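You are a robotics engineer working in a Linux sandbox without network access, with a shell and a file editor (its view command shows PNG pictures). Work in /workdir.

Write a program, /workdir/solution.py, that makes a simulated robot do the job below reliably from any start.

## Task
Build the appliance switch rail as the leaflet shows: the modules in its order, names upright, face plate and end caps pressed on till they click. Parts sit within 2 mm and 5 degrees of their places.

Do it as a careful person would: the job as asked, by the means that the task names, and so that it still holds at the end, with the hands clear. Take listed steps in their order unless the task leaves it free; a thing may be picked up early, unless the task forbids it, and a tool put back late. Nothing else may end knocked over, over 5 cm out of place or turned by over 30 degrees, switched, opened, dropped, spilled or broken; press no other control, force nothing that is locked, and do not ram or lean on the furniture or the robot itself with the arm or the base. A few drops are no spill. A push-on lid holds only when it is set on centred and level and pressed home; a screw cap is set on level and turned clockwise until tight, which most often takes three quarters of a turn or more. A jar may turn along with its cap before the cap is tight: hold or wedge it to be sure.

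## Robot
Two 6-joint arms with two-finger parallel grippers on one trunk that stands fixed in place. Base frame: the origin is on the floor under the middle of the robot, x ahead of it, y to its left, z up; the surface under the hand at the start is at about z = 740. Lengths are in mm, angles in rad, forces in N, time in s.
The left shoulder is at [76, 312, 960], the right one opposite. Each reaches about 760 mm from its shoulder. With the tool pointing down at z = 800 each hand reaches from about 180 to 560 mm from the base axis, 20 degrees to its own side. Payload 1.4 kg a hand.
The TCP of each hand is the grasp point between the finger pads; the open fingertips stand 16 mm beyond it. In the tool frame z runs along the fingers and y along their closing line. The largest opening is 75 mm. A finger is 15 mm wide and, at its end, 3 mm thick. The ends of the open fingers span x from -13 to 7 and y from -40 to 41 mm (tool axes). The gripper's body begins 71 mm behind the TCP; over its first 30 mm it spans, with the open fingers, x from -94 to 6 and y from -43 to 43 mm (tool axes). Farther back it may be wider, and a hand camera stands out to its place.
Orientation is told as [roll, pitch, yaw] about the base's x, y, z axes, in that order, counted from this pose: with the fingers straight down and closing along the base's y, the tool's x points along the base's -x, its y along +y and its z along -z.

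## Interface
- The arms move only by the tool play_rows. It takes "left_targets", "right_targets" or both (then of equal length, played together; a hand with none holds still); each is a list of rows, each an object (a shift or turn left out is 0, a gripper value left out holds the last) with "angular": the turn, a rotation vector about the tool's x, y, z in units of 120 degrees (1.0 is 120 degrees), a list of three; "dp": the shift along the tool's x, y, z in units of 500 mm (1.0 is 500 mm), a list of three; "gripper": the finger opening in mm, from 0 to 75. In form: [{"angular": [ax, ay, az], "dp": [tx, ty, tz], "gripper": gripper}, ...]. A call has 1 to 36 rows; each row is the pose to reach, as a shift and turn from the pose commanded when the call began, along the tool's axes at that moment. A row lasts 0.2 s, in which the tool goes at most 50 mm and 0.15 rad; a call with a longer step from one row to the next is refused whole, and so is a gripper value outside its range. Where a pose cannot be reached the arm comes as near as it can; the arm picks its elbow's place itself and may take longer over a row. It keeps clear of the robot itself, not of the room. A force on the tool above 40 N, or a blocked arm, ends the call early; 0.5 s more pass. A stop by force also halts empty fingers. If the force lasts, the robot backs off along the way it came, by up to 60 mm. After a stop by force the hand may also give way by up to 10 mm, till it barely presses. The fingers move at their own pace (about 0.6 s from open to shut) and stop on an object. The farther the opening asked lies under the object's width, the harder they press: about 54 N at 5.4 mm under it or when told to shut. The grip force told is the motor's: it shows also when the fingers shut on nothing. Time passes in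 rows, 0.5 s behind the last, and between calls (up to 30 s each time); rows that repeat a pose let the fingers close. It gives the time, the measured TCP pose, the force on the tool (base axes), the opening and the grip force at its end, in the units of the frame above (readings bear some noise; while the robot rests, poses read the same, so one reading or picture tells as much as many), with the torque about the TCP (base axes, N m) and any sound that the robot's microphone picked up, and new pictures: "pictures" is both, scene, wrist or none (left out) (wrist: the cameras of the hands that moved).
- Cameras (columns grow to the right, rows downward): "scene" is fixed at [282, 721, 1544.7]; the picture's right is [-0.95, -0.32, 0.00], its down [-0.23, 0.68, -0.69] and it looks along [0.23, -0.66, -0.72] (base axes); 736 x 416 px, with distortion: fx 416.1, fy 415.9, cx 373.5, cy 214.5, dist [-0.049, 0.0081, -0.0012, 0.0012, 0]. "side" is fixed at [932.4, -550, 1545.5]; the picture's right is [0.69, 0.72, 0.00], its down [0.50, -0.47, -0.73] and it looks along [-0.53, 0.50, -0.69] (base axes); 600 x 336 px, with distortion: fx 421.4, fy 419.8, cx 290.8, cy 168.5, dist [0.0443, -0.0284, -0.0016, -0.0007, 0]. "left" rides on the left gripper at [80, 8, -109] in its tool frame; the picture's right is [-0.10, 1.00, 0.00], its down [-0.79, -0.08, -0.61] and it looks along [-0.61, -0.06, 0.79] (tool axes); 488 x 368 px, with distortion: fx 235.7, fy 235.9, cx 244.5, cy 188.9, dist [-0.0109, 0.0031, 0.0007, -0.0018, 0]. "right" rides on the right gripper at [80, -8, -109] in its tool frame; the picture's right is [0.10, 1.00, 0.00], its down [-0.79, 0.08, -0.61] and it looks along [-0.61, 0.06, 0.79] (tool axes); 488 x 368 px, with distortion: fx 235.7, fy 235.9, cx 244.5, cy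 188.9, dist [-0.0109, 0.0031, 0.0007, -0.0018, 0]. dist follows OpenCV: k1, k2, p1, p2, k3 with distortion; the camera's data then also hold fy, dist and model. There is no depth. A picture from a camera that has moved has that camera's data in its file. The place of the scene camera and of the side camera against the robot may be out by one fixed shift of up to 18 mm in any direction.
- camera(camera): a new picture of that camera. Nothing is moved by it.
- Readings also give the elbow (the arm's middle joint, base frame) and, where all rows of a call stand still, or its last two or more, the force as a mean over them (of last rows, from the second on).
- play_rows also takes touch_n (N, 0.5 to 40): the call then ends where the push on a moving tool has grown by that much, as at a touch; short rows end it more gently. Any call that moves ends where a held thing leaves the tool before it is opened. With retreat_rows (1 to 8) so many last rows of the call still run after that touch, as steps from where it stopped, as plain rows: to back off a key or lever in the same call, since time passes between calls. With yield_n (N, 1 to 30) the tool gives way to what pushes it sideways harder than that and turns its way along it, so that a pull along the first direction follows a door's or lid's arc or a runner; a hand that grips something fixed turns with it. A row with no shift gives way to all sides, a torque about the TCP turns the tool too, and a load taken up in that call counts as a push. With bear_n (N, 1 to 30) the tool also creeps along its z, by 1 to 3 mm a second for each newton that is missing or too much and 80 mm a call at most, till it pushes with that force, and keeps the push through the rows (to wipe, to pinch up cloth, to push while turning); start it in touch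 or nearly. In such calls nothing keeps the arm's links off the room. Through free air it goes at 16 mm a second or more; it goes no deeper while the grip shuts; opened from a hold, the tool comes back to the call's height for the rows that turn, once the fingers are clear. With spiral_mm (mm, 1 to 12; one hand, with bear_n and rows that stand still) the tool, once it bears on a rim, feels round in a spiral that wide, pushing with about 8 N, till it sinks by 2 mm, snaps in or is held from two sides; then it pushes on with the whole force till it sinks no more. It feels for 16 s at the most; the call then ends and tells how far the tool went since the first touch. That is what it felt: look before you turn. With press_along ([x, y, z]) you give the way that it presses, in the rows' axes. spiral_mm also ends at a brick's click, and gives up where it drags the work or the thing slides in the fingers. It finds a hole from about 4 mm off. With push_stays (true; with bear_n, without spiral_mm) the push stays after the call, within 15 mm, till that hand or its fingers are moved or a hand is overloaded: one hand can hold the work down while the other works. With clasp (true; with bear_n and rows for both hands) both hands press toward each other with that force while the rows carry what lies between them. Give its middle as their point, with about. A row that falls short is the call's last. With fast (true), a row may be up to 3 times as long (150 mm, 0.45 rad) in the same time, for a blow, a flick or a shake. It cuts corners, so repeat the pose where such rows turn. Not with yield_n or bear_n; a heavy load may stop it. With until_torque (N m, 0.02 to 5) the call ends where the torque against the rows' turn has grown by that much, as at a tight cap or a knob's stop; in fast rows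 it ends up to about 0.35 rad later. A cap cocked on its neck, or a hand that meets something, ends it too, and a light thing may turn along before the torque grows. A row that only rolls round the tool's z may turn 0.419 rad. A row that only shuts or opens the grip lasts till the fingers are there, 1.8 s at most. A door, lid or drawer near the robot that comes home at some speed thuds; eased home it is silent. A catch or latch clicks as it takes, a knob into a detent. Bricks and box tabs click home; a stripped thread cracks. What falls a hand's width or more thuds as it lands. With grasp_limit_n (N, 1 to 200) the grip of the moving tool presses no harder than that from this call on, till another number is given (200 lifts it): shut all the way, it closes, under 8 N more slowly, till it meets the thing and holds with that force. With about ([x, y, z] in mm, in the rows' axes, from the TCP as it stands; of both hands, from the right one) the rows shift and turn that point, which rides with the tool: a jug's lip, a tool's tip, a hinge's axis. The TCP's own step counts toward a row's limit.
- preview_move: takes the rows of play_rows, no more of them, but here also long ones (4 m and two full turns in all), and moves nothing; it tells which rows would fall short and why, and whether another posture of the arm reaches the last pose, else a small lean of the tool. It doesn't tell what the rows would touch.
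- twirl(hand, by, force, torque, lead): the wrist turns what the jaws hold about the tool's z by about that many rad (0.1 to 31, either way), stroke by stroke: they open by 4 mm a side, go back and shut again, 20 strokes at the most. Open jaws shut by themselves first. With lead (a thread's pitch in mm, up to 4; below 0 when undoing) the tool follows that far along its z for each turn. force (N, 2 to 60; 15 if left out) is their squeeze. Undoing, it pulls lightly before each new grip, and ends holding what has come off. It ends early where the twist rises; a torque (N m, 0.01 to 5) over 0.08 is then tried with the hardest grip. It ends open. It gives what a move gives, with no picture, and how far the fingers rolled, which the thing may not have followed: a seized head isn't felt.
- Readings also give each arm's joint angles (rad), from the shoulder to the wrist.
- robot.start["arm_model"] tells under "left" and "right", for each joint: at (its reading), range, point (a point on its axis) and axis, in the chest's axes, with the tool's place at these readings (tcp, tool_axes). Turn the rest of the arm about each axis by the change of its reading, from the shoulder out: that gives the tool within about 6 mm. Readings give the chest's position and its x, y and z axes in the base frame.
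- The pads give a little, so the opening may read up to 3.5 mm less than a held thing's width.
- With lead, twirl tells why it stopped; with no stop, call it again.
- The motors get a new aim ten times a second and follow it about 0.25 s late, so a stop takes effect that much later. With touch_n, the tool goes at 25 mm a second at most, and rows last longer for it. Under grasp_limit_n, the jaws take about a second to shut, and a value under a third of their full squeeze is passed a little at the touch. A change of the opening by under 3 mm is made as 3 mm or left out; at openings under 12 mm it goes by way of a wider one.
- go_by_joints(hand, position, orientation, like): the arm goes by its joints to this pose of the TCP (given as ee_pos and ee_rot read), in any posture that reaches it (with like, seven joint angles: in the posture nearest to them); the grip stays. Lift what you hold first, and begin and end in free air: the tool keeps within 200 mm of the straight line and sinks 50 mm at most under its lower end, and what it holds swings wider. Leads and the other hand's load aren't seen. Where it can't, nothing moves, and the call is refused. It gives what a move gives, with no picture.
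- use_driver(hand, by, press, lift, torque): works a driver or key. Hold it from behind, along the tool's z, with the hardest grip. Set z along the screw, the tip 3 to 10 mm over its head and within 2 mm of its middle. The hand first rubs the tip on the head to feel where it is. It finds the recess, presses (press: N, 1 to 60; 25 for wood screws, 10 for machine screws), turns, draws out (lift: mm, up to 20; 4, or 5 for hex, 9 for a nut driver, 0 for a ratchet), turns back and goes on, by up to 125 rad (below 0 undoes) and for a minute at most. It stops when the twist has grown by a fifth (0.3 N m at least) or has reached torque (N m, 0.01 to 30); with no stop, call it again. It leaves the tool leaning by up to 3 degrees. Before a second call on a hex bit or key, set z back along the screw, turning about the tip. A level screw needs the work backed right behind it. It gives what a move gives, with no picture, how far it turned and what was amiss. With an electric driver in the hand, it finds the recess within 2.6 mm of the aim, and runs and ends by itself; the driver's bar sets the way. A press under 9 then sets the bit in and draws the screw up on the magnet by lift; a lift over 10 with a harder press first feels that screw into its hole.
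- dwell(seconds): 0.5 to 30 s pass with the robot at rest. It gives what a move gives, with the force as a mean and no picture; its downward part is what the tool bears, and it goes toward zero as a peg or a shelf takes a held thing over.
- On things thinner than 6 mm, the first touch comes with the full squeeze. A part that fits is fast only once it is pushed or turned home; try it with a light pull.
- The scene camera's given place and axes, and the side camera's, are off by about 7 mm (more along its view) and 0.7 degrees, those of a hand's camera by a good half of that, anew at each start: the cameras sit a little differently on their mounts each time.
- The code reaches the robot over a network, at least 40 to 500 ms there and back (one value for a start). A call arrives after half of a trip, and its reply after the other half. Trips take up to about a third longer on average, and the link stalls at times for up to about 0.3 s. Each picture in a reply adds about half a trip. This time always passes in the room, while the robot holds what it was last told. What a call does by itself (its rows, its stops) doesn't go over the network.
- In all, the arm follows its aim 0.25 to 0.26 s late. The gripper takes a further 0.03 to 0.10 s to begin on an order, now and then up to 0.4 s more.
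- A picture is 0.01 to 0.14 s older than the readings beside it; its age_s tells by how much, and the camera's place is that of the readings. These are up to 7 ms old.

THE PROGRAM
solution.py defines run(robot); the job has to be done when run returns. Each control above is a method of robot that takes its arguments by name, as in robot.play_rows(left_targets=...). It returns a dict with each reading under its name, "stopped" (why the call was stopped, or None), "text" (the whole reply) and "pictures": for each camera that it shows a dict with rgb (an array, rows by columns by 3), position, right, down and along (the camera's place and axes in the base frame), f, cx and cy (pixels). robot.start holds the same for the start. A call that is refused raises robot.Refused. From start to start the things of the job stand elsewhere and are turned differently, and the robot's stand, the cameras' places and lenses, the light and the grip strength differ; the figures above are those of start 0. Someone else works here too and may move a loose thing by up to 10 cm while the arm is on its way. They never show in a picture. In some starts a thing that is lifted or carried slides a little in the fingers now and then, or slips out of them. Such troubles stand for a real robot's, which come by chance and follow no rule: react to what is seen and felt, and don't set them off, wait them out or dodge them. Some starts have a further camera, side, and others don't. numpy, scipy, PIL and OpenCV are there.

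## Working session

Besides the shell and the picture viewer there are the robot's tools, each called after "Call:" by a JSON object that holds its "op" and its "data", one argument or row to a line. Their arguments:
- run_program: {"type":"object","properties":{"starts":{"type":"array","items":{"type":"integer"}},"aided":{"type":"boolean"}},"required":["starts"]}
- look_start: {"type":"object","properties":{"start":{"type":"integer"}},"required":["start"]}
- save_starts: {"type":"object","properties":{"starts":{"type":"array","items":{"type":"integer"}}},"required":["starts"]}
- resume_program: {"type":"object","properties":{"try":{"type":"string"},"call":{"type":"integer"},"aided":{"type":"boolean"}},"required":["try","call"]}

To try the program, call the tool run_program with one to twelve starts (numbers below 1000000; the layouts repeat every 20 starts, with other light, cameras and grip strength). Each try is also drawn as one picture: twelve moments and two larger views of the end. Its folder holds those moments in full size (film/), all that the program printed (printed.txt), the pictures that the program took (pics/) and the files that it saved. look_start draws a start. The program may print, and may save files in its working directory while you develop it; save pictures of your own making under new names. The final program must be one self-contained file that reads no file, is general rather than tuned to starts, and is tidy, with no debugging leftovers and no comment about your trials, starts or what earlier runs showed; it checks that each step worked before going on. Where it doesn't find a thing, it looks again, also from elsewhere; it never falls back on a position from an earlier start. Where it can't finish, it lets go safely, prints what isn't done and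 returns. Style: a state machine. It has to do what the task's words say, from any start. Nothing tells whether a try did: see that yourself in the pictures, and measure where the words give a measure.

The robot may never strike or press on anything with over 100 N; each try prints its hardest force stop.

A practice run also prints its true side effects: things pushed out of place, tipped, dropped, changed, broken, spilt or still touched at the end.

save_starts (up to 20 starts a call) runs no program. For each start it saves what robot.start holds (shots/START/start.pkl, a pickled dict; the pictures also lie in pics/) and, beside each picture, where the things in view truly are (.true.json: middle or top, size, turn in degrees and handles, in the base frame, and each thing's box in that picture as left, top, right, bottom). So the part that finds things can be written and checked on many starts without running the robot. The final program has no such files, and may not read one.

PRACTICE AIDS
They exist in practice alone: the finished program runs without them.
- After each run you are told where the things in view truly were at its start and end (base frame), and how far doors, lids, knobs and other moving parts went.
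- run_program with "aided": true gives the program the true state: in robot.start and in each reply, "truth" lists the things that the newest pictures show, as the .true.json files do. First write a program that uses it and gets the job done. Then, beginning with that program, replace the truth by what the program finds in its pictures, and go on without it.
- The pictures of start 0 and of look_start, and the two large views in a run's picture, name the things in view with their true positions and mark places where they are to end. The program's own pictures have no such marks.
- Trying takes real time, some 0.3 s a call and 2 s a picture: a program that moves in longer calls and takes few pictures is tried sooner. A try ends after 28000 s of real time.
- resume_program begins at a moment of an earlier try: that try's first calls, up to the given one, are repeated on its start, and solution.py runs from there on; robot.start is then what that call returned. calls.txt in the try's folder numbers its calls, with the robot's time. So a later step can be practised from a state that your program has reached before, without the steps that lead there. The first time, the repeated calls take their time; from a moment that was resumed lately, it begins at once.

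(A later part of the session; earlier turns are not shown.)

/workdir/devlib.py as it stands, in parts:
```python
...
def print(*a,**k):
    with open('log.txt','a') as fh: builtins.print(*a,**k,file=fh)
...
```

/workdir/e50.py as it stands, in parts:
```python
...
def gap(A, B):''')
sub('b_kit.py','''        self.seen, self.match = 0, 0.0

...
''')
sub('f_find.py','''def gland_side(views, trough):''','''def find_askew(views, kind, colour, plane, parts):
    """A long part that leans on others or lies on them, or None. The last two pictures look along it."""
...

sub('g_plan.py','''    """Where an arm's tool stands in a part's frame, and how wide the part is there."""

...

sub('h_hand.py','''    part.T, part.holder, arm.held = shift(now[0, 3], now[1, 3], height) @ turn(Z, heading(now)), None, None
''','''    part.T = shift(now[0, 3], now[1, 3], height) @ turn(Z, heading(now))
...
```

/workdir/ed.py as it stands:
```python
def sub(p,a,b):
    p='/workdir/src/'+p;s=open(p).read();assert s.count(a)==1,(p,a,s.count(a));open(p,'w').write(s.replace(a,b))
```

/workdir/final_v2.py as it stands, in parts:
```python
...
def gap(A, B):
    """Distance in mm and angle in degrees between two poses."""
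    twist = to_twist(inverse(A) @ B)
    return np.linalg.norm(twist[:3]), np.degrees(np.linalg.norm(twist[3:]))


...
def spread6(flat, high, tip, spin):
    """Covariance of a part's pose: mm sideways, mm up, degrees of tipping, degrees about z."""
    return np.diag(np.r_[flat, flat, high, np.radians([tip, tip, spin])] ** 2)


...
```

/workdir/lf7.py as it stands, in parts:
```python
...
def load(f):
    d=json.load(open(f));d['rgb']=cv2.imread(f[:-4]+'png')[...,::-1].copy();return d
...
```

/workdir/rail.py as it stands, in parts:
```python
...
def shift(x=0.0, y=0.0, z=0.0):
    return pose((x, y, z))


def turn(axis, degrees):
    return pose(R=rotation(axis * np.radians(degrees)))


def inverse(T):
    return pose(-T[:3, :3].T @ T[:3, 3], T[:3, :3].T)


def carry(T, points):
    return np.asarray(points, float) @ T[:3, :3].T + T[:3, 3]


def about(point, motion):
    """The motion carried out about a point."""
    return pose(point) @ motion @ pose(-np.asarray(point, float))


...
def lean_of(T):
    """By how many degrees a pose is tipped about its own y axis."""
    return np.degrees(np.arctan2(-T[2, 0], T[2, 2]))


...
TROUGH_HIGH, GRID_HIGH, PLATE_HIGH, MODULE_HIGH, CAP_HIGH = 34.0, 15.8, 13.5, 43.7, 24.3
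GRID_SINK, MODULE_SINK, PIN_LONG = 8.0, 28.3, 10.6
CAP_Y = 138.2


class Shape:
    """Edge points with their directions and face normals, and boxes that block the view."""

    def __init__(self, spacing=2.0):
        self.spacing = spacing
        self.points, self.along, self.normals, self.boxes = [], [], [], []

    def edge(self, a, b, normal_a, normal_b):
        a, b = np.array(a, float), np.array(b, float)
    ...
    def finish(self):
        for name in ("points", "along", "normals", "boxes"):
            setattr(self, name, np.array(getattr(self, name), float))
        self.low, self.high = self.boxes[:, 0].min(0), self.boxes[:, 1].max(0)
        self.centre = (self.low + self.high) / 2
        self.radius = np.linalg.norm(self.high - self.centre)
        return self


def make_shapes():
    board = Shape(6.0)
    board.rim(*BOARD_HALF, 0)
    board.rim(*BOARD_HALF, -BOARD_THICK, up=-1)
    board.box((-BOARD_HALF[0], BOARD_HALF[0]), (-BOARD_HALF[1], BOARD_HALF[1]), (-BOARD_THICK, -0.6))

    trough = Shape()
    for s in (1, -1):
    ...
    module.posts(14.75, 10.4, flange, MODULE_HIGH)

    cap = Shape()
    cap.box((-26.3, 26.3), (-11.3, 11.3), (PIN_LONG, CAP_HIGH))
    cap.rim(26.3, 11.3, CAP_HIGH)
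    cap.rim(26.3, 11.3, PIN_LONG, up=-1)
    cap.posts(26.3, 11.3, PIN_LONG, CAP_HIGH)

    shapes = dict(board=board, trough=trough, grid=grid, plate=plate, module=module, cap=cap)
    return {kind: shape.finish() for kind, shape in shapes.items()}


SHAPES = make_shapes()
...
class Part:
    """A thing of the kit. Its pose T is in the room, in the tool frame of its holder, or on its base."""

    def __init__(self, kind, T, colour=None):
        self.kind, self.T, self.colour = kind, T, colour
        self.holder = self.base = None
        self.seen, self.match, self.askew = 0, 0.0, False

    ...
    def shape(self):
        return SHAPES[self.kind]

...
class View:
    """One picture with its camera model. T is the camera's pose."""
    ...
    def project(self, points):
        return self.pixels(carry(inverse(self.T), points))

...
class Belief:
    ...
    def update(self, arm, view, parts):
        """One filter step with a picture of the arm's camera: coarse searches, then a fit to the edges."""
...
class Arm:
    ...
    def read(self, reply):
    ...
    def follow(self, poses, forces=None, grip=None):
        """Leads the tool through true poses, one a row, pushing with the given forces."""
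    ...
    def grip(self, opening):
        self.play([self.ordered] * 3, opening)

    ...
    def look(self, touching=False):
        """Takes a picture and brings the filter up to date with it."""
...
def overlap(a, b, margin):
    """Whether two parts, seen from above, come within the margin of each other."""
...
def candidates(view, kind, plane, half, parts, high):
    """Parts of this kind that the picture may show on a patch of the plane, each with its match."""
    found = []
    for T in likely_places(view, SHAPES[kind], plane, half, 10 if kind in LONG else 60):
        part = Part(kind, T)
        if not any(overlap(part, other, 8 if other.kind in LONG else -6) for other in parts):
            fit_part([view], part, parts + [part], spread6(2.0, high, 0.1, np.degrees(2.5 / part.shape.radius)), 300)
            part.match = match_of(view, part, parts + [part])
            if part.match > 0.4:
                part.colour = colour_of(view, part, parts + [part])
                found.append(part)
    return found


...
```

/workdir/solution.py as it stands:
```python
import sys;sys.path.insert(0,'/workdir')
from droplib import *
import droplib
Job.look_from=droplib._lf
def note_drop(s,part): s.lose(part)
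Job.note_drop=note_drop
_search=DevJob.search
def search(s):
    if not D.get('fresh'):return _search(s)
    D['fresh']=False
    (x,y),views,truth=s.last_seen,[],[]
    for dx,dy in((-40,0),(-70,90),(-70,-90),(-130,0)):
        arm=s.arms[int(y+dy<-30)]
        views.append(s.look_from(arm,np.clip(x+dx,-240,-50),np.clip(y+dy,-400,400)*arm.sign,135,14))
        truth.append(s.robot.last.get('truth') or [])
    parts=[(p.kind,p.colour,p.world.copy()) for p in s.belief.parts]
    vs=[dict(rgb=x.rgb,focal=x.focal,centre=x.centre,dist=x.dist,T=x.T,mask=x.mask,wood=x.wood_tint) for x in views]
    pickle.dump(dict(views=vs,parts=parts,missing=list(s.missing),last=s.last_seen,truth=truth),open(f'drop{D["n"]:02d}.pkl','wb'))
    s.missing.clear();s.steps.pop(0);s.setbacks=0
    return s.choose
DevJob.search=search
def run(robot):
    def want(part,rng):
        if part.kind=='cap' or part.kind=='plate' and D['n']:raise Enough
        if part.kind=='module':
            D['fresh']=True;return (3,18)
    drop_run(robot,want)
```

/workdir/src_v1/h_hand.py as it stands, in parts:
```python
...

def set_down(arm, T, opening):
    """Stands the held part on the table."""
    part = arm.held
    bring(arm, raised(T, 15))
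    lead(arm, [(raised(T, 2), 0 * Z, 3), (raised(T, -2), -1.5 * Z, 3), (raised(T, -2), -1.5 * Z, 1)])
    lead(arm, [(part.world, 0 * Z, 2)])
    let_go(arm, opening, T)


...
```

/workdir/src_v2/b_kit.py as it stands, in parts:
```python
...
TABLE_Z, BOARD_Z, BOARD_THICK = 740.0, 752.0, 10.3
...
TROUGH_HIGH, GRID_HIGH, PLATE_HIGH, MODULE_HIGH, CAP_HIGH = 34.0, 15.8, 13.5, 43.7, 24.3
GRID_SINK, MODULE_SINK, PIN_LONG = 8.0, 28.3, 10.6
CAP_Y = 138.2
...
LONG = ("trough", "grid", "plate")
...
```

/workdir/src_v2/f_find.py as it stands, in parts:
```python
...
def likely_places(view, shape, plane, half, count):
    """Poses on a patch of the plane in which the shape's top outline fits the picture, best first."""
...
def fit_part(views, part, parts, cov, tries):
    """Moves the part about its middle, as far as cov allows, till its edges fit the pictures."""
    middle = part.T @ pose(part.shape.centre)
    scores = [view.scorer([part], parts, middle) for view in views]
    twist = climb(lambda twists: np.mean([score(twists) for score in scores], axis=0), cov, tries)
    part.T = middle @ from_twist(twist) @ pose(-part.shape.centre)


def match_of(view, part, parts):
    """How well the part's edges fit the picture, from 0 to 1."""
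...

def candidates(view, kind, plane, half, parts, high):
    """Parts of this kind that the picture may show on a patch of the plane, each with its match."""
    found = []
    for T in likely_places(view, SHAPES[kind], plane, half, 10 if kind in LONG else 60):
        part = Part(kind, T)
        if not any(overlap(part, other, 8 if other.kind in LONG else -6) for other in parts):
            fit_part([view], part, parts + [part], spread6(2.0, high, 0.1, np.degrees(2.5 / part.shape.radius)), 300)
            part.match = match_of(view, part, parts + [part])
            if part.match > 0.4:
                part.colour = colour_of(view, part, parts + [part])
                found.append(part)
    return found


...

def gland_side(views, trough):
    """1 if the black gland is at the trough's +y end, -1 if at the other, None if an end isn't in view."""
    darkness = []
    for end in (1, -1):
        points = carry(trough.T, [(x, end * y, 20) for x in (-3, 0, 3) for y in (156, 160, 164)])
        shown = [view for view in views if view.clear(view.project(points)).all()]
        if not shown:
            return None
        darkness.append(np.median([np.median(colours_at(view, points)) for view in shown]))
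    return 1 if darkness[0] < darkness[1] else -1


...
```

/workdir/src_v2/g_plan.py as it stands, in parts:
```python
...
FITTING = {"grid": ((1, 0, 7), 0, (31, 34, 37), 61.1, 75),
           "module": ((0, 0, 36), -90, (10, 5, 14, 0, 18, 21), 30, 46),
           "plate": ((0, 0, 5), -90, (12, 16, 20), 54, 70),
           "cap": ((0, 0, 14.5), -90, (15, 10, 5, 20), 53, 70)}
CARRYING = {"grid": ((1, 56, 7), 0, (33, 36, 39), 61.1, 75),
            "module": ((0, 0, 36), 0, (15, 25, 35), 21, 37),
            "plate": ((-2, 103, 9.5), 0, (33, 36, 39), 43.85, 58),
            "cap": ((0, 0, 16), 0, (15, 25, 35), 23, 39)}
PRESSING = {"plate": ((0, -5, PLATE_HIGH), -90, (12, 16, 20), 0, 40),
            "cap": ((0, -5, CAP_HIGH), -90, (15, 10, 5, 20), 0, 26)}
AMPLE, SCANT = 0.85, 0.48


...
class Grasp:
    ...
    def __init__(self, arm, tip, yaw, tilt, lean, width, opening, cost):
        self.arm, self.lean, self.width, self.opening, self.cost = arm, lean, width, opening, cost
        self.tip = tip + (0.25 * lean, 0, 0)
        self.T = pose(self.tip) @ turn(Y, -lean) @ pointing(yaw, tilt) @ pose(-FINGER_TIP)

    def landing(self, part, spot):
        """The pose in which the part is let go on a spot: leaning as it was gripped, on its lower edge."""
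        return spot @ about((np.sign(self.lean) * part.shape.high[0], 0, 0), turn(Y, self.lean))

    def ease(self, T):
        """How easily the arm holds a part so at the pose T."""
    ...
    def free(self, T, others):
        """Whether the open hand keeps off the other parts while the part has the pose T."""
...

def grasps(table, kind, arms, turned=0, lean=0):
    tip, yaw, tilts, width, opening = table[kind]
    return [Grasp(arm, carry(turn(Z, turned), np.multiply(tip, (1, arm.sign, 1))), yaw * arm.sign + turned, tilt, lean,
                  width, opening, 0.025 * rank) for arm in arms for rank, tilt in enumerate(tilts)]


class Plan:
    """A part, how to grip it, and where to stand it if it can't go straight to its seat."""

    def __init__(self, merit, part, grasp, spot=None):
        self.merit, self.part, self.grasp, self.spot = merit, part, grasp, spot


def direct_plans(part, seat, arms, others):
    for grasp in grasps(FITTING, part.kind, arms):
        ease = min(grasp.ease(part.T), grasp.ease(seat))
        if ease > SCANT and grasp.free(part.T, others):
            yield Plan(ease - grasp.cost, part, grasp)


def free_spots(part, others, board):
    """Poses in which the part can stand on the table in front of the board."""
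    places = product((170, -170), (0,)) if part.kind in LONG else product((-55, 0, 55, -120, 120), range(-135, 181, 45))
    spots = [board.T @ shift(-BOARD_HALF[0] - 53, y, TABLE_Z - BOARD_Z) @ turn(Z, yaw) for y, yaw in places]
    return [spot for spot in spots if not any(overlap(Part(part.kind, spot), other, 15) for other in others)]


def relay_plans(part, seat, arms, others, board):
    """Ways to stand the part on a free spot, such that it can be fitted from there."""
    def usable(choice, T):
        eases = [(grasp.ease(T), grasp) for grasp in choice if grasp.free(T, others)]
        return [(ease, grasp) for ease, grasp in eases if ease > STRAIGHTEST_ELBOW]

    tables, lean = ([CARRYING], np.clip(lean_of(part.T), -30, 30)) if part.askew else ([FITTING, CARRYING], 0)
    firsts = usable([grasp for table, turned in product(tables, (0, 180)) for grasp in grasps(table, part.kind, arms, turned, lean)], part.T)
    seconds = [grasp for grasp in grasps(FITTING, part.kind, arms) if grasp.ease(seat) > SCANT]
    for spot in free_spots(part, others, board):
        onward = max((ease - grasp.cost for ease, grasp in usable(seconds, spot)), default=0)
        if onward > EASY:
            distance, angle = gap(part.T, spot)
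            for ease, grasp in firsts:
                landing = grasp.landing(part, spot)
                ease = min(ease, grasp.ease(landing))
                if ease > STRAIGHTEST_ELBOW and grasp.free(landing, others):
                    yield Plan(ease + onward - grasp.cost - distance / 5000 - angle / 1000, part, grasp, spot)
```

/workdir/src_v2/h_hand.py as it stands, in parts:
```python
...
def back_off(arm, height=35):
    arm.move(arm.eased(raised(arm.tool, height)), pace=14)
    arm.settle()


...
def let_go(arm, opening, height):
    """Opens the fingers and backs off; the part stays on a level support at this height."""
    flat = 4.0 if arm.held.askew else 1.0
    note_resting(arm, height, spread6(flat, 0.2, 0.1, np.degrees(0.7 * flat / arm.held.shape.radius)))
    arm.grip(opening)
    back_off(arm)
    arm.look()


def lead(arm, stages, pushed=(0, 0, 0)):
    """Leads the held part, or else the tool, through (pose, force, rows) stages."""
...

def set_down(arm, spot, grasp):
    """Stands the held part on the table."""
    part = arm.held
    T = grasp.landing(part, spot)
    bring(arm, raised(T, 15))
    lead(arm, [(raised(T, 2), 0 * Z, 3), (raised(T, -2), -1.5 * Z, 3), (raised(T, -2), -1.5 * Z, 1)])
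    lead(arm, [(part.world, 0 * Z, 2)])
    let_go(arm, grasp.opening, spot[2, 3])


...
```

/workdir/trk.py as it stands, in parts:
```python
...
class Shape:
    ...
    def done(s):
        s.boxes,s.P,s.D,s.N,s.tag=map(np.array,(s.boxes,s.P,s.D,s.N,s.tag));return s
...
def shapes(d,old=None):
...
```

```bash
cd /workdir && cp final_v2.py solution.py && cat > md1.py <<'E'
import pickle,glob,numpy as np,collections
cases=[]
for f in sorted(glob.glob('runs/050*/drop*.pkl')):
    d=pickle.load(open(f,'rb'));k,c=d['missing'][0];key='fuse' if c=='pale' else c
    if f.endswith('01.pkl'):prev=[]
    known=[T[:2,3] for kk,cc,T in d['parts'] if kk=='module' and cc==c]+[p for p,cc in prev if cc==c]
    ts=[t for tr in d['truth'] for t in tr if key in t['name'] and all(np.linalg.norm(np.array(t['centre'][:2])-p)>14 for p in known)]
    t=ts[0] if ts else None
    d['t']=t;d['prev']=list(prev);d['f']=f
    if t:prev.append((np.array(t['centre'][:2]),c))
    cases.append(d)
    print(f[14:18],f[-6:-4],c[:3],t and (t['centre'],round(t['tilt']),round(t['yaw']),len(ts)),(d['last']+(568,45)).round())
print(t)
pickle.dump(cases,open('tmp/mdrops.pkl','wb'))
E
python md1.py
```

```text
5000 01 red ([379.0, -71.0, 762.0], 0, -93, 4) [387. -75.]
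5000 02 blu ([574.0, 319.0, 772.0], 83, -84, 4) [523. 215.]
5000 03 yel ([553.0, 200.0, 772.0], 83, -51, 4) [490. 133.]
5000 04 gre ([475.0, -159.0, 774.0], 0, -90, 4) [490. -56.]
5000 05 pal ([395.0, -20.0, 753.0], 86, 53, 4) [485. 109.]
5000 06 pal ([482.0, 110.0, 806.0], 92, 46, 4) [488.  53.]
5000 07 pal ([487.0, 12.0, 816.0], 0, -97, 4) [487.  10.]
5000 08 pal ([544.0, -158.0, 765.0], 86, -25, 4) [498. -76.]
5001 01 red ([301.0, -135.0, 760.0], 83, -85, 4) [389. -76.]
5001 02 blu ([625.0, 417.0, 772.0], 83, -76, 4) [555. 348.]
5001 03 yel ([655.0, -3.0, 774.0], 0, -99, 4) [488.  26.]
5001 04 gre ([484.0, -39.0, 806.0], 90, 167, 4) [488. -20.]
5001 05 pal ([494.0, 336.0, 774.0], 0, -90, 4) [489. 245.]
5001 06 pal ([484.0, 139.0, 806.0], 90, 25, 4) [488.  52.]
5001 07 pal ([530.0, -120.0, 765.0], 86, -87, 4) [489. -90.]
5001 08 pal ([577.0, -168.0, 765.0], 86, -98, 4) [ 516. -138.]
5002 01 red ([387.0, -73.0, 762.0], 0, -89, 4) [387. -75.]
5002 02 blu ([531.0, 273.0, 774.0], 0, -149, 4) [513. 178.]
5002 03 yel ([495.0, 37.0, 806.0], 88, -72, 4) [489.  26.]
5002 04 gre ([396.0, -140.0, 762.0], 0, 68, 4) [488. -19.]
5002 05 pal ([615.0, 235.0, 765.0], 86, 2, 4) [488. 143.]
5002 06 pal ([480.0, 119.0, 806.0], 92, 23, 4) [488.  55.]
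5002 07 pal ([604.0, -100.0, 765.0], 86, 76, 4) [491.   9.]
5002 08 pal ([485.0, -74.0, 807.0], 86, -115, 4) [488. -48.]
5003 01 red ([205.0, -221.0, 753.0], 86, 4, 4) [420. -69.]
5003 02 blu ([288.0, 168.0, 753.0], 86, -101, 4) [404.  76.]
5003 03 yel ([491.0, 314.0, 774.0], 0, -90, 4) [491. 217.]
5003 04 gre ([504.0, -159.0, 774.0], 0, -87, 4) [491. -52.]
5003 05 pal ([493.0, 250.0, 774.0], 0, -90, 16) [486. 109.]
5003 06 pal ([561.0, 167.0, 765.0], 86, 3, 12) [490. 185.]
5003 07 pal ([568.0, -325.0, 774.0], 0, -90, 8) [ 492. -121.]
5003 08 pal ([635.0, -84.0, 772.0], 83, -56, 4) [487. -47.]
5004 01 red ([419.0, -118.0, 762.0], 0, -90, 4) [390. -75.]
5004 02 blu ([584.0, 206.0, 765.0], 86, -76, 4) [515. 182.]
5004 03 yel ([550.0, 238.0, 776.0], 29, 177, 4) [492. 151.]
5004 04 gre ([664.0, 77.0, 765.0], 86, -70, 4) [486. -18.]
5004 05 pal ([492.0, 380.0, 774.0], 0, -91, 4) [489. 276.]
5004 06 pal ([490.0, 108.0, 807.0], 86, -139, 4) [486.  53.]
5004 07 pal ([484.0, -44.0, 805.0], 66, -90, 4) [487.   6.]
5004 08 pal ([571.0, -252.0, 772.0], 83, -135, 4) [ 522. -170.]
5005 01 red ([448.0, -156.0, 774.0], 0, -90, 4) [ 424. -124.]
5005 02 blu ([619.0, 210.0, 765.0], 86, 43, 4) [501. 114.]
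5005 03 yel ([565.0, 184.0, 765.0], 86, 74, 4) [494. 121.]
5005 04 gre ([652.0, -124.0, 772.0], 83, -82, 4) [486. -19.]
5005 05 pal ([495.0, 253.0, 774.0], 0, -82, 16) [487. 108.]
5005 06 pal ([594.0, 93.0, 769.0], 91, 107, 12) [491. 185.]
5005 07 pal ([568.0, -325.0, 774.0], 0, -90, 8) [488. -25.]
5005 08 pal ([389.0, -43.0, 753.0], 86, -91, 8) [389. -75.]
5006 01 red ([493.0, -225.0, 774.0], 0, -90, 4) [ 448. -133.]
5006 02 blu ([645.0, 367.0, 765.0], 86, 12, 4) [543. 282.]
5006 03 yel ([544.0, 201.0, 772.0], 83, -159, 4) [490. 153.]
5006 04 gre ([576.0, -66.0, 765.0], 86, 157, 4) [486. -18.]
5006 05 pal ([493.0, 250.0, 774.0], 0, -90, 16) [488. 108.]
5006 06 pal ([716.0, 140.0, 760.0], 83, 101, 16) [489.  85.]
5006 07 pal ([638.0, 58.0, 765.0], 86, -116, 12) [ 492. -123.]
5006 08 pal ([621.0, -296.0, 772.0], 83, -98, 8) [ 532. -202.]
5007 01 red ([388.0, -112.0, 753.0], 86, -89, 4) [388. -75.]
5007 02 blu ([208.0, 161.0, 753.0], 86, -158, 4) [487.  81.]
5007 03 yel ([561.0, 60.0, 772.0], 83, 86, 4) [488.  26.]
5007 04 gre ([596.0, -204.0, 774.0], 0, -98, 4) [489. -17.]
5007 05 pal ([493.0, 250.0, 774.0], 0, -90, 16) [486. 111.]
5007 06 pal ([575.0, 68.0, 772.0], 83, -100, 12) [494. 183.]
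5007 07 pal ([568.0, -325.0, 774.0], 0, -90, 8) [490.  10.]
5007 08 pal ([613.0, -118.0, 765.0], 86, 95, 8) [487. -47.]
{'name': 'white fuse module', 'centre': [613.0, -118.0, 765.0], 'size': [26.0, 42.0, 44.0], 'yaw': 95.0, 'tilt': 86, 'foot_top_z': [750.0, 779.0]}
```

```bash
cd /workdir && nproc && python - <<'E'
from ed import sub
sub('b_kit.py','''        self.points, self.along, self.normals, self.boxes = [], [], [], []
''','''        self.points, self.along, self.normals, self.boxes = [], [], [], []
        self.rest = np.eye(4)
''')
sub('b_kit.py','''        self.radius = np.linalg.norm(self.high - self.centre)
        return self
''','''        self.radius = np.linalg.norm(self.high - self.centre)
        return self

    def toppled(self, T, lean):
        """This shape in the pose T; at rest its +x end is raised by lean degrees."""
        shape = Shape()
        shape.points, shape.boxes = carry(T, self.points), np.sort(carry(T, self.boxes), axis=1)
        shape.along, shape.normals = (np.array(vectors) @ T[:3, :3].T for vectors in (self.along, self.normals))
        shape.rest = about(shape.boxes[..., 0].min() * X, turn(Y, -lean))
        return shape
''')
sub('b_kit.py','''    shapes = dict(board=board, trough=trough, grid=grid, plate=plate, module=module, cap=cap)
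''','''    shapes = dict(board=board, trough=trough, grid=grid, plate=plate, module=module, cap=cap)
    shapes.update({form: module.toppled(T, lean) for form, (T, lean) in FALLEN.items()})
''')
sub('b_kit.py','''CAP_Y = 138.2
''','''CAP_Y = 138.2
# How a fallen module may lie: its pose in a frame that has z up, and by how many degrees its flange lifts the head.
FALLEN = {"on its side": (shift(-12, 0, 10.7) @ turn(Y, 90) @ turn(Z, 90), 4.6),
          "on its edge": (shift(-12, 0, 17.6) @ turn(Y, 90), 7.2),
          "on its head": (shift(z=MODULE_HIGH) @ turn(Y, 180) @ turn(Z, 90), 0)}
''')
sub('b_kit.py','''    def __init__(self, kind, T, colour=None):
        self.kind, self.T, self.colour = kind, T, colour
''','''    def __init__(self, form, T, colour=None):
        self.form, self.T, self.colour = form, T, colour
        self.kind = "module" if form in FALLEN else form
''')
sub('b_kit.py','return SHAPES[self.kind]','return SHAPES[self.form]')
sub('f_find.py','''        part = Part(kind, T)
        if not any(overlap(part, other, 8''','''        part = Part(kind, T @ SHAPES[kind].rest)
        if not any(overlap(part, other, 8''')
E
./build.sh
cat > md2.py <<'E'
import os;os.environ['OMP_NUM_THREADS']=os.environ['OPENBLAS_NUM_THREADS']='1'
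import pickle,time,numpy as np,cv2
cv2.setNumThreads(1)
from rail import *
from devlib import overlay
def mkview(x):
    v=View(dict(rgb=x['rgb'],f=x['focal'][0],fy=x['focal'][1],cx=x['centre'][0]+.5,cy=x['centre'][1]+.5,dist=x['dist'],right=x['T'][:3,0],down=x['T'][:3,1],along=x['T'][:3,2],position=x['T'][:3,3]))
    v.mask=x['mask'];v.wood_tint=x['wood'];return v
cases=pickle.load(open('tmp/mdrops.pkl','rb'))
FIX={('5003','05'):None,('5003','07'):None,('5005','07'):None,('5006','05'):None,('5007','05'):None,('5007','07'):None}
def setup(d):
    views=[mkview(x) for x in d['views']];parts=[Part(k,T,c) for k,c,T in d['parts']]
    board=next(p for p in parts if p.kind=='board');others=[p for p in parts if p is not board]
    t=d['t'];c=np.array(t['centre'])-(568,45,752)
    form='module' if t['tilt']<5 else 'on its edge' if t['tilt']==83 else 'on its side' if t['tilt']>84 else 'askew'
    h=42 if c[2]>45 else -12 if (abs(c[0])>125 or abs(c[1])>430) else 0
    return views,board,others,c,form,h
def one(i):
    d=cases[i];views,board,others,c,form,h=setup(d);out=f"{i:2d} {d['missing'][0][1][:3]} {form[-4:]} h{h:3d} "
    if h==42:others=[p for p in others if p.kind not in('grid','trough')]
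    for v in views:
        s=''
        for f,flips in(('module',[0]),('on its side',[0,180]),('on its edge',[0,180]),('on its head',[0])):
            cs=[p for fl in flips for p in candidates(v,f,board.T@shift(c[0],c[1],h)@turn(Z,fl),(45,45),others,.3)]
            cs=[p for p in cs if np.linalg.norm(carry(inverse(board.T)@p.T,p.shape.centre)[:2]-c[:2])<25]
            m=max([p.match for p in cs],default=0);s+=('%2d'%(m*100) if m else ' .')+('*' if f==form else ' ')
        out+='| '+s
    return out
if __name__=='__main__':
    from multiprocessing import Pool
    t=time.time()
    for o in Pool(4).imap(one,range(len(cases))):print(o)
    print(time.time()-t)
E
python md2.py
```

```text
2
 0 red dule h-12 | 85* . 62 54 | 83* . 52 53 | 80* .  . 49 | 84* . 59 54 
 1 blu edge h  0 | 42  . 76*41 | 59  . 69*79 |  .  . 85* . |  .  .  .* . 
 2 yel edge h  0 | 41  . 78* . |  .  . 71* . |  . 44 70* . |  . 42 59* . 
 3 gre dule h  0 | 76* .  . 46 | 75* .  .  . | 72* . 72 43 | 77* . 50 40 
 4 pal side h-12 |  . 59* .  . |  . 56* .  . |  . 61* .  . |  . 64*43  . 
 5 pal side h 42 | 42 45* .  . |  . 49* .  . |  . 57* .  . | 40 64* .  . 
 6 pal dule h 42 | 75*44 56 55 | 62* . 40  . | 69*42 43 50 | 81*47 61 52 
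 7 pal side h  0 |  . 75* . 40 |  . 86* .  . |  . 72* .  . |  . 44* .  . 
 8 red edge h-12 | 55  . 80*59 | 55  . 90*52 | 54  . 70*45 | 46  . 71*46 
 9 blu edge h  0 | 60  . 73*57 |  . 55 80*41 | 49 52 87*55 | 48 69 86*80 
10 yel dule h  0 | 87*55 76 68 |  .* .  .  . | 81*50 60 57 | 76*46 89 76 
11 gre side h 42 | 45 67*41 40 |  . 67*47  . | 52 55*53 54 |  . 69* . 44 
12 pal dule h  0 | 60* .  .  . | 67* . 54 45 | 59* .  .  . |  .* .  .  . 
13 pal side h 42 | 46 79* .  . |  . 70*45  . |  . 65* .  . |  . 62* .  . 
14 pal side h  0 |  .  .*41  . |  .  .* .  . |  .  .*47  . |  .  .* .  . 
15 pal side h  0 |  . 83*52 44 |  . 77* . 42 |  . 89* .  . |  . 76*45  . 
16 red dule h-12 | 80* . 56 52 | 77* . 47 55 | 84* . 45 50 | 79* . 59 60 
17 blu dule h  0 | 91*50 43 63 | 82*48  . 54 | 93*64 44 61 |  .* .  .  . 
18 yel side h 42 |  . 77* .  . | 47 80*45  . |  . 78*55 55 |  . 81*51  . 
19 gre dule h-12 |  .* .  .  . |  .* .  .  . | 66* . 48  . | 82* . 46 40 
20 pal side h  0 |  .  .* .  . | 53 87* .  . | 45 82*42  . | 44 88*73 42 
21 pal side h 42 |  . 56*54  . | 44 53* . 40 |  . 47* .  . | 41 49*43  . 
22 pal side h  0 |  . 67*41  . |  . 77*43  . |  . 71* .  . |  .  .* .  . 
23 pal side h 42 |  . 77*40  . |  . 84* .  . |  . 84*42 41 | 42 80*43 46 
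24 red side h-12 |  .  .* .  . |  .  .* .  . |  .  .* .  . |  .  .* .  . 
25 blu side h-12 |  .  .* .  . |  .  .*51  . |  .  .* .  . | 40 59* .  . 
26 yel dule h  0 | 71* .  . 45 | 69* . 59 56 | 74* .  .  . | 76*55 67  . 
27 gre dule h  0 | 73*42 40  . | 90* .  . 46 | 79* . 68 49 |  .*46  .  . 
28 pal dule h  0 |  .* .  .  . |  .* .  .  . |  .* .  .  . |  .* .  .  . 
29 pal side h  0 | 62 86*50 68 |  .  .* .  . |  . 45*53  . | 60 91*57 69 
30 pal dule h  0 |  .* .  .  . |  .* .  .  . |  .* .  .  . |  .* .  .  . 
31 pal edge h  0 | 46 44 58*50 |  .  . 42* . | 47  . 62*48 | 48 44 60*53 
32 red dule h-12 | 84* . 68 66 | 79*41 43  . | 88*43 72 52 | 81* . 67 58 
33 blu side h  0 |  . 92*53  . |  . 93* .  . |  . 90* .  . |  . 92*56  . 
34 yel skew h  0 |  .  . 42  . | 54 45 54 41 |  .  .  .  . | 43 58 59 50 
35 gre side h  0 |  . 89*47  . | 42 81* .  . |  .  .* .  . | 49 78*47  . 
36 pal dule h  0 | 59* .  .  . | 70* . 53  . | 58* .  .  . |  .* .  .  . 
37 pal side h 42 |  . 78* .  . |  . 91* . 43 | 58 82*52 66 | 56 91*56 47 
38 pal skew h 42 | 42 43  .  . |  . 47  .  . |  . 41 40  . | 41 56 47  . 
39 pal edge h  0 | 42 52 73* . | 57 43 77*66 |  . 42 81*47 |  .  . 46* . 
40 red dule h  0 | 66* . 62 51 | 83* . 52 44 | 79* . 58 41 | 82* . 80 58 
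41 blu side h  0 |  .  .* .  . |  . 97* .  . | 40 92*43 41 |  . 74* .  . 
42 yel side h  0 |  . 84*42 45 |  . 81*42  . | 40 85*46  . | 45 92*41 44 
43 gre edge h  0 |  .  .  .* . |  .  .  .* . | 62 59 87*74 |  .  .  .* . 
44 pal dule h  0 |  .* .  .  . |  .* .  .  . |  .* .  .  . |  .* .  .  . 
45 pal side h  0 |  . 42*51  . |  . 57*42  . | 44 55*44 50 | 49 62*54 41 
46 pal dule h  0 |  .* .  .  . |  .* .  .  . |  .* .  .  . |  .* .  .  . 
47 pal side h-12 |  . 87*42  . |  . 77* .  . |  . 82* .  . | 42 81*46 40 
48 red dule h  0 | 83* . 66 52 | 76*42 45 41 | 79* . 70 58 |  .* .  .  . 
49 blu side h  0 |  .  .*45  . |  . 87* .  . |  . 91* .  . | 41 83*52 49 
50 yel edge h  0 |  .  . 75*43 | 42 56 77*44 |  .  . 70* . |  . 42 75* . 
51 gre side h  0 | 64 90*53 63 |  . 40* .  . | 60 88*57 47 | 49 88*49  . 
52 pal dule h  0 |  .* .  .  . |  .* .  .  . |  .* .  .  . |  .* .  .  . 
53 pal edge h-12 | 69 55 80*70 | 42 49 57*55 |  .  .  .* . | 62 47 79*74 
54 pal side h  0 | 44 46*42  . | 53 70*40 46 | 48 70*44  . |  .  .* .  . 
55 pal edge h  0 |  .  .  .*50 | 53 50 75*53 | 54 46 76*58 |  .  .  .* . 
56 red side h-12 |  . 86* .  . |  . 94*42  . | 44 87*44  . | 42 84* . 42 
57 blu side h-12 |  .  .* .  . |  .  .* .  . |  .  .* .  . |  .  .* .  . 
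58 yel edge h  0 | 66 51 88*70 | 64 50 83*68 |  . 50 40* . | 54 54 86*77 
59 gre dule h  0 | 82*57 57 54 | 87*48 51 53 |  .* .  .  . |  .* . 58  . 
60 pal dule h  0 |  .* .  .  . |  .* .  .  . |  .* .  .  . |  .* .  .  . 
61 pal edge h  0 | 58 60 80*71 | 44 49 79*50 | 73 65 90*76 |  .  .  .* . 
62 pal dule h  0 |  .* .  .  . |  .* .  .  . |  .* .  .  . |  .* .  .  . 
63 pal side h  0 | 46 80*46  . |  .  .* .  . | 45 80*62 54 | 50 76*76 56 
224.7176685333252
```

```bash
cd /workdir && cmp solution.py final_v2.py && echo "solution.py is final_v2" && diff -r src src_v2 | grep -c '^[<>]' && python - <<'E'
from ed import sub
sub('f_find.py','''def candidates(view, kind, plane, half, parts, high):
    """Parts of this kind that the picture may show on a patch of the plane, each with its match."""
    found = []
    for T in likely_places(view, SHAPES[kind], plane, half, 10 if kind in LONG else 60):
        part = Part(kind, T @ SHAPES[kind].rest)
''','''def candidates(view, form, plane, half, parts, high):
    """Parts of this form that the picture may show on a patch of the plane, each with its match."""
    found = []
    for T in likely_places(view, SHAPES[form], plane, half, 10 if form in LONG else 60):
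        part = Part(form, T @ SHAPES[form].rest)
''')
sub('f_find.py','''def gland_side(''','''def find_fallen(views, colour, plane, half, parts):
    """The module on the table, the board or the rail that best fits the pictures, whichever way up, or None."""
    ways, found = [("module", 0), ("on its head", 0), *product(("on its side", "on its edge"), (0, 180))], []
    for view, height, (form, yaw) in product(views, (TABLE_Z - BOARD_Z, 0, GRID_TOP), ways):
        level = plane @ shift(z=height) @ turn(Z, yaw)
        beside = [other for other in parts if carry(other.world, other.shape.high)[2] > level[2, 3] + 3]
        for part in candidates(view, form, level, half, beside, 0.5):
            if part.colour == colour and part.match > 0.5:
                fit_part(views, part, parts + [part], spread6(1.5, 1, 2, 2), 400)
                matches = [match_of(other, part, parts + [part]) for other in views]
                part.match = sum(matches) / (np.count_nonzero(matches) + 0.3)
                found.append(part)
    return found


def gland_side(''')
sub('b_kit.py','''CAP_Y = 138.2
''','''GRID_TOP, CAP_Y = TROUGH_HIGH - GRID_SINK + GRID_HIGH, 138.2
''')
E
./build.sh
cat > md3.py <<'E'
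from md2 import *
import sys
BAD={28,30,44,46,52,60,62}
def one(i):
    d=cases[i];views,board,others,c,form,h=setup(d);col=d['missing'][0][1];t=time.process_time()
    out=f"{i:2d} {col[:3]} {form[-4:]} h{h:3d} d{np.linalg.norm(c[:2]-d['last']):4.0f} "
    found=find_fallen(views,col,board.T@shift(*d['last']),(250,250),others)
    mid=lambda p:carry(inverse(board.T)@p.T,p.shape.centre)
    found=[p for p in found if all(np.linalg.norm(mid(p)[:2]+(568,45)-q)>35 for q,cc in d['prev']) or np.linalg.norm(mid(p)[:2]-c[:2])<15]
    found.sort(key=lambda p:-p.match)
    good=lambda p:p.form==form and np.linalg.norm(mid(p)-c)<6
    g=next((p for p in found if good(p)),None);w=next((p for p in found if not good(p) and np.linalg.norm(mid(p)[:2]-c[:2])<40),None);f=next((p for p in found if np.linalg.norm(mid(p)[:2]-c[:2])>=40),None)
    flip=g and next((p for p in found if good(p) and gap(p.T,g.T)[1]>120),None)
    s=lambda p:'%.2f'%p.match if p else ' .  '
    return out+f'good {s(g)} flip {s(flip)} wrong {s(w)} {w.form[-4:] if w else "    "} false {s(f)} {mid(f).round()+(568,45,752) if f else ""} {time.process_time()-t:.0f}s'
if __name__=='__main__':
    from multiprocessing import Pool
    idx=[int(a) for a in sys.argv[1:]] or [i for i in range(len(cases)) if i not in BAD]
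    for o in Pool(2).imap(one,idx):print(o,flush=True)
E
timeout 500 python md3.py 0 1 4 5 10 14 21 25 31 45 53 54
```

```text
solution.py is final_v2
23
 0 red dule h-12 d   9 good 0.77 flip  .   wrong 0.63 head false  .    28s
 1 blu edge h  0 d 116 good 0.77 flip 0.49 wrong 0.48 head false  .    23s
 4 pal side h-12 d 157 good 0.59 flip  .   wrong 0.30 side false 0.30 [446.  92. 814.] 25s
 5 pal side h 42 d  58 good 0.79 flip  .   wrong 0.47 side false 0.33 [372. 177. 765.] 24s
10 yel dule h  0 d 170 good 0.75 flip  .   wrong 0.66 edge false 0.35 [699. -17. 753.] 24s
14 pal side h  0 d  51 good  .   flip  .   wrong 0.52 edge false 0.37 [467.  18. 806.] 23s
21 pal side h 42 d  65 good 0.67 flip  .   wrong 0.29 dule false 0.43 [361. 160. 814.] 23s
25 blu side h-12 d 148 good 0.50 flip  .   wrong  .        false  .    24s
31 pal edge h  0 d 152 good 0.59 flip  .   wrong 0.45 edge false 0.35 [378. 148. 765.] 24s
45 pal side h  0 d 138 good  .   flip  .   wrong 0.44 side false 0.40 [467.  94. 815.] 27s
53 pal edge h-12 d 233 good 0.72 flip  .   wrong 0.64 edge false 0.72 [640.  58. 764.] 27s
54 pal side h  0 d 232 good 0.64 flip  .   wrong 0.45 side false 0.76 [ 593. -250.  764.] 28s
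```

```bash
cd /workdir && mkdir -p tmp/md && cp rail.py devlib.py md2.py md3.py tmp/md/ && (PYTHONPATH=/workdir/tmp/md nohup python tmp/md/md3.py > tmp/md3.out 2>&1 &) ; sleep 3; python - <<'E'
from md2 import *
ims=[]
for i in (14,45,34,38):
    d=cases[i];views,board,others,c,form,h=setup(d)
    row=[]
    for v in views:
        u=v.project(carry(board.T,c)).round().astype(int);im=np.pad((255*(v.rgb/255.)**.7).astype(np.uint8),((60,60),(60,60),(0,0)))
        u=np.clip(u,0,(487,367));row.append(cv2.resize(im[u[1]:u[1]+120,u[0]:u[0]+120,::-1],None,fx=2,fy=2,interpolation=cv2.INTER_CUBIC)[::-1,::-1])
    ims.append(np.hstack(row))
cv2.imwrite('tmp/m.jpg',np.vstack(ims))
E
```

```text
(no output)
```

View /workdir/tmp/m.jpg

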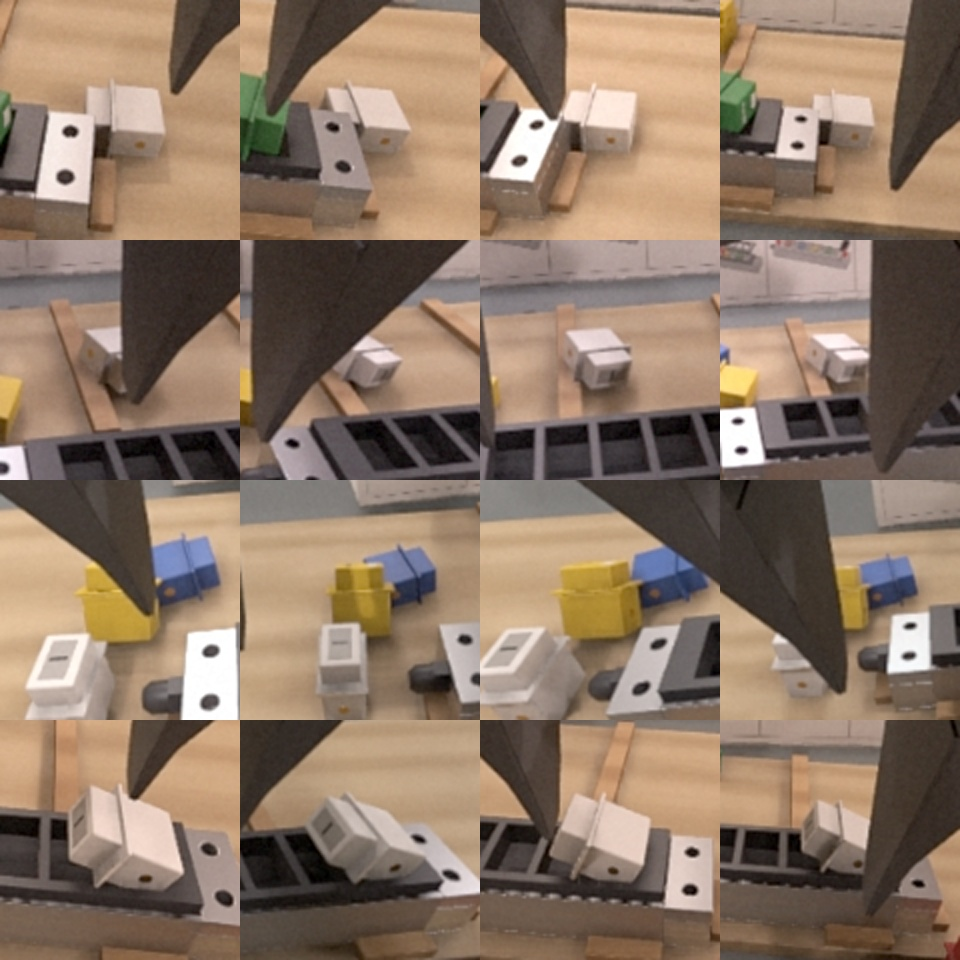

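```bash
cd /workdir && python - <<'E'
from ed import sub
# ---- finder
sub('f_find.py','''def candidates(view, form, plane, half, parts, high):
''','''def candidates(view, form, plane, half, parts, high, berth=8):
''')
sub('f_find.py',"overlap(part, other, 8 if other.kind in LONG else -6)","overlap(part, other, berth if other.kind in LONG else -6)")
sub('f_find.py','''        for part in candidates(view, form, level, half, beside, 0.5):
            if part.colour == colour and part.match > 0.5:
                fit_part(views, part, parts + [part], spread6(1.5, 1, 2, 2), 400)
''','''        for part in candidates(view, form, level, half, beside, 0.5, -6):
            if part.colour == colour and part.match > 0.45:
                for cov in (spread6(2.5, 2.5, 7, 4), spread6(1, 1, 2.5, 2)):
                    fit_part(views, part, parts + [part], cov, 600)
''')
# ---- plans
sub('g_plan.py','''            "cap": ((0, 0, 16), 0, (15, 25, 35), 23, 39)}
''','''            "cap": ((0, 0, 16), 0, (15, 25, 35), 23, 39),
            "on its side": ((0, 0, 10), 0, (20, 15, 25), 35.2, 52),
            "on its edge": ((0, 0, 25), 0, (20, 15, 25), 21.4, 38),
            "on its head": ((0, 0, 35), 0, (10, 20, 0), 35.2, 52)}
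ROLLING = {"on its side": ((25.5, 0, 10), 0, (-42, -38, -34), 30, 46),
           "on its edge": ((25.5, 0, 17), 0, (-42, -38, -34), 21, 38),
           "on its head": ((0, 0, 35), 0, (-38, -34, -30), 35.2, 52)}
''')
sub('g_plan.py','''AMPLE, SCANT = 0.85, 0.48
''','''# The form that a quarter roll gives a fallen module, and its pose in that form's frame as it is let go.
ROLLED = {"on its side": ("module", inverse(FALLEN["on its side"][0])),
          "on its edge": ("module", inverse(FALLEN["on its edge"][0])),
          "on its head": ("on its side", shift(31, 0, 10.4) @ turn(Y, -80))}
AMPLE, SCANT = 0.85, 0.48
''')
sub('g_plan.py','''        self.arm, self.lean, self.width, self.opening, self.cost = arm, lean, width, opening, cost
''','''        self.arm, self.width, self.opening, self.cost = arm, width, opening, cost
''')
sub('g_plan.py','''    def landing(self, part, spot):
        """The pose in which the part is let go on a spot: leaning as it was gripped, on its lower edge."""
        return spot @ about((np.sign(self.lean) * part.shape.high[0], 0, 0), turn(Y, self.lean))

''','')
sub('g_plan.py','''def grasps(table, kind, arms, turned=0, lean=0):
    tip, yaw, tilts, width, opening = table[kind]
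''','''def grasps(table, form, arms, turned=0, lean=0):
    tip, yaw, tilts, width, opening = table[form]
''')
s=open('src/g_plan.py').read()
i=s.index('class Plan:')
s=s[:i]+'''class Plan:
    """A part and how to grip it; if it can't go straight to its seat, the spot for it and its pose on landing there."""

    def __init__(self, merit, part, grasp, spot=None, landing=None):
        self.merit, self.part, self.grasp, self.spot, self.landing = merit, part, grasp, spot, landing


def direct_plans(part, seat, arms, others):
    for grasp in grasps(FITTING, part.kind, arms):
        ease = min(grasp.ease(part.T), grasp.ease(seat))
        if ease > SCANT and grasp.free(part.T, others):
            yield Plan(ease - grasp.cost, part, grasp)


def free_spots(part, others, board):
    """Poses in which the part can stand on the table in front of the board."""
    places = product((170, -170), (0,)) if part.kind in LONG else product((-55, 0, 55, -120, 120), range(-135, 181, 45))
    spots = [board.T @ shift(-BOARD_HALF[0] - 53, y, TABLE_Z - BOARD_Z) @ turn(Z, yaw) for y, yaw in places]
    return [spot for spot in spots if not any(overlap(Part(part.form, spot), other, 15) for other in others)]


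def spot_plans(part, firsts, attitude, seconds, others, board):
    """Ways to put the part on a free spot in some attitude with a first grasp, such that a second one can follow."""
    def usable(choice, T):
        eases = [(grasp.ease(T), grasp) for grasp in choice if grasp.free(T, others)]
        return [(ease, grasp) for ease, grasp in eases if ease > STRAIGHTEST_ELBOW]

    firsts = usable(firsts, part.T)
    for spot in free_spots(part, others, board) if firsts else []:
        onward = max((ease - grasp.cost for ease, grasp in usable(seconds, spot)), default=0)
        if onward > EASY:
            landing, (distance, angle) = spot @ attitude, gap(part.T, spot)
            for ease, grasp in firsts:
                ease = min(ease, grasp.ease(landing))
                if ease > STRAIGHTEST_ELBOW and grasp.free(landing, others):
                    yield Plan(ease + onward - grasp.cost - distance / 5000 - angle / 1000, part, grasp, spot, landing)


def relay_plans(part, seat, arms, others, board):
    """Ways to stand the part where it can be fitted from. One that lies askew lands leaning, on its lower edge."""
    tables, lean = ([CARRYING], np.clip(lean_of(part.T), -30, 30)) if part.askew else ([FITTING, CARRYING], 0)
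    firsts = [grasp for table, turned in product(tables, (0, 180)) for grasp in grasps(table, part.kind, arms, turned, lean)]
    seconds = [grasp for grasp in grasps(FITTING, part.kind, arms) if grasp.ease(seat) > SCANT]
    return spot_plans(part, firsts, about((np.sign(lean) * part.shape.high[0], 0, 0), turn(Y, lean)), seconds, others, board)


def righting_plans(part, arms, others, board):
    """Ways to roll a fallen module toward upright, or else to lay it where that can be done."""
    rolls, (form, attitude) = grasps(ROLLING, part.form, arms), ROLLED[part.form]
    carries = [grasp for turned in (0, 180) for grasp in grasps(CARRYING, part.form, arms, turned)]
    return (list(spot_plans(part, rolls, attitude, grasps(ROLLING if form in FALLEN else FITTING, form, arms), others, board))
            or list(spot_plans(part, carries, part.shape.rest, rolls, others, board)))


'''
open('src/g_plan.py','w').write(s)
# ---- hand
sub('h_hand.py','''    arm.grip(opening)
    back_off(arm)
    arm.look()


def lead(''','''    arm.grip(opening)
    back_off(arm)


def lead(''')
sub('h_hand.py','''def set_down(arm, spot, grasp):
    """Stands the held part on the table."""
    part = arm.held
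    T = grasp.landing(part, spot)
''','''def set_down(arm, T, opening):
    """Puts the held part on the table in the pose T."""
    part = arm.held
''')
sub('h_hand.py',"let_go(arm, grasp.opening, spot[2, 3])","let_go(arm, opening, TABLE_Z)")
E
sed -n 1,14p src/h_hand.py >/dev/null; grep -n "set_down\|let_go\|\.landing\|\.lean\b" src/*.py; cat tmp/md3.out
```

```text
src/g_plan.py:74:        self.merit, self.part, self.grasp, self.spot, self.landing = merit, part, grasp, spot, landing
src/h_hand.py:93:def let_go(arm, opening, height):
src/h_hand.py:122:def set_down(arm, T, opening):
src/h_hand.py:128:    let_go(arm, opening, TABLE_Z)
src/i_job.py:275:        set_down(self.arm, self.plan.spot, self.plan.grasp)
src/i_job.py:289:        let_go(self.arm, 42 if self.steps[0].kind == "module" else self.plan.grasp.opening, self.seat(self.steps[0])[2, 3])
src/i_job.py:355:                    set_down(self.use(arm), max(spots, key=grasp.ease, default=arm.held.world), grasp)
Traceback (most recent call last):
  File "/workdir/tmp/md/md3.py", line 1, in <module>
    from md2 import *
  File "/workdir/tmp/md/md2.py", line 2, in <module>
    import pickle,time,numpy as np,cv2
ModuleNotFoundError: No module named 'cv2'
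```

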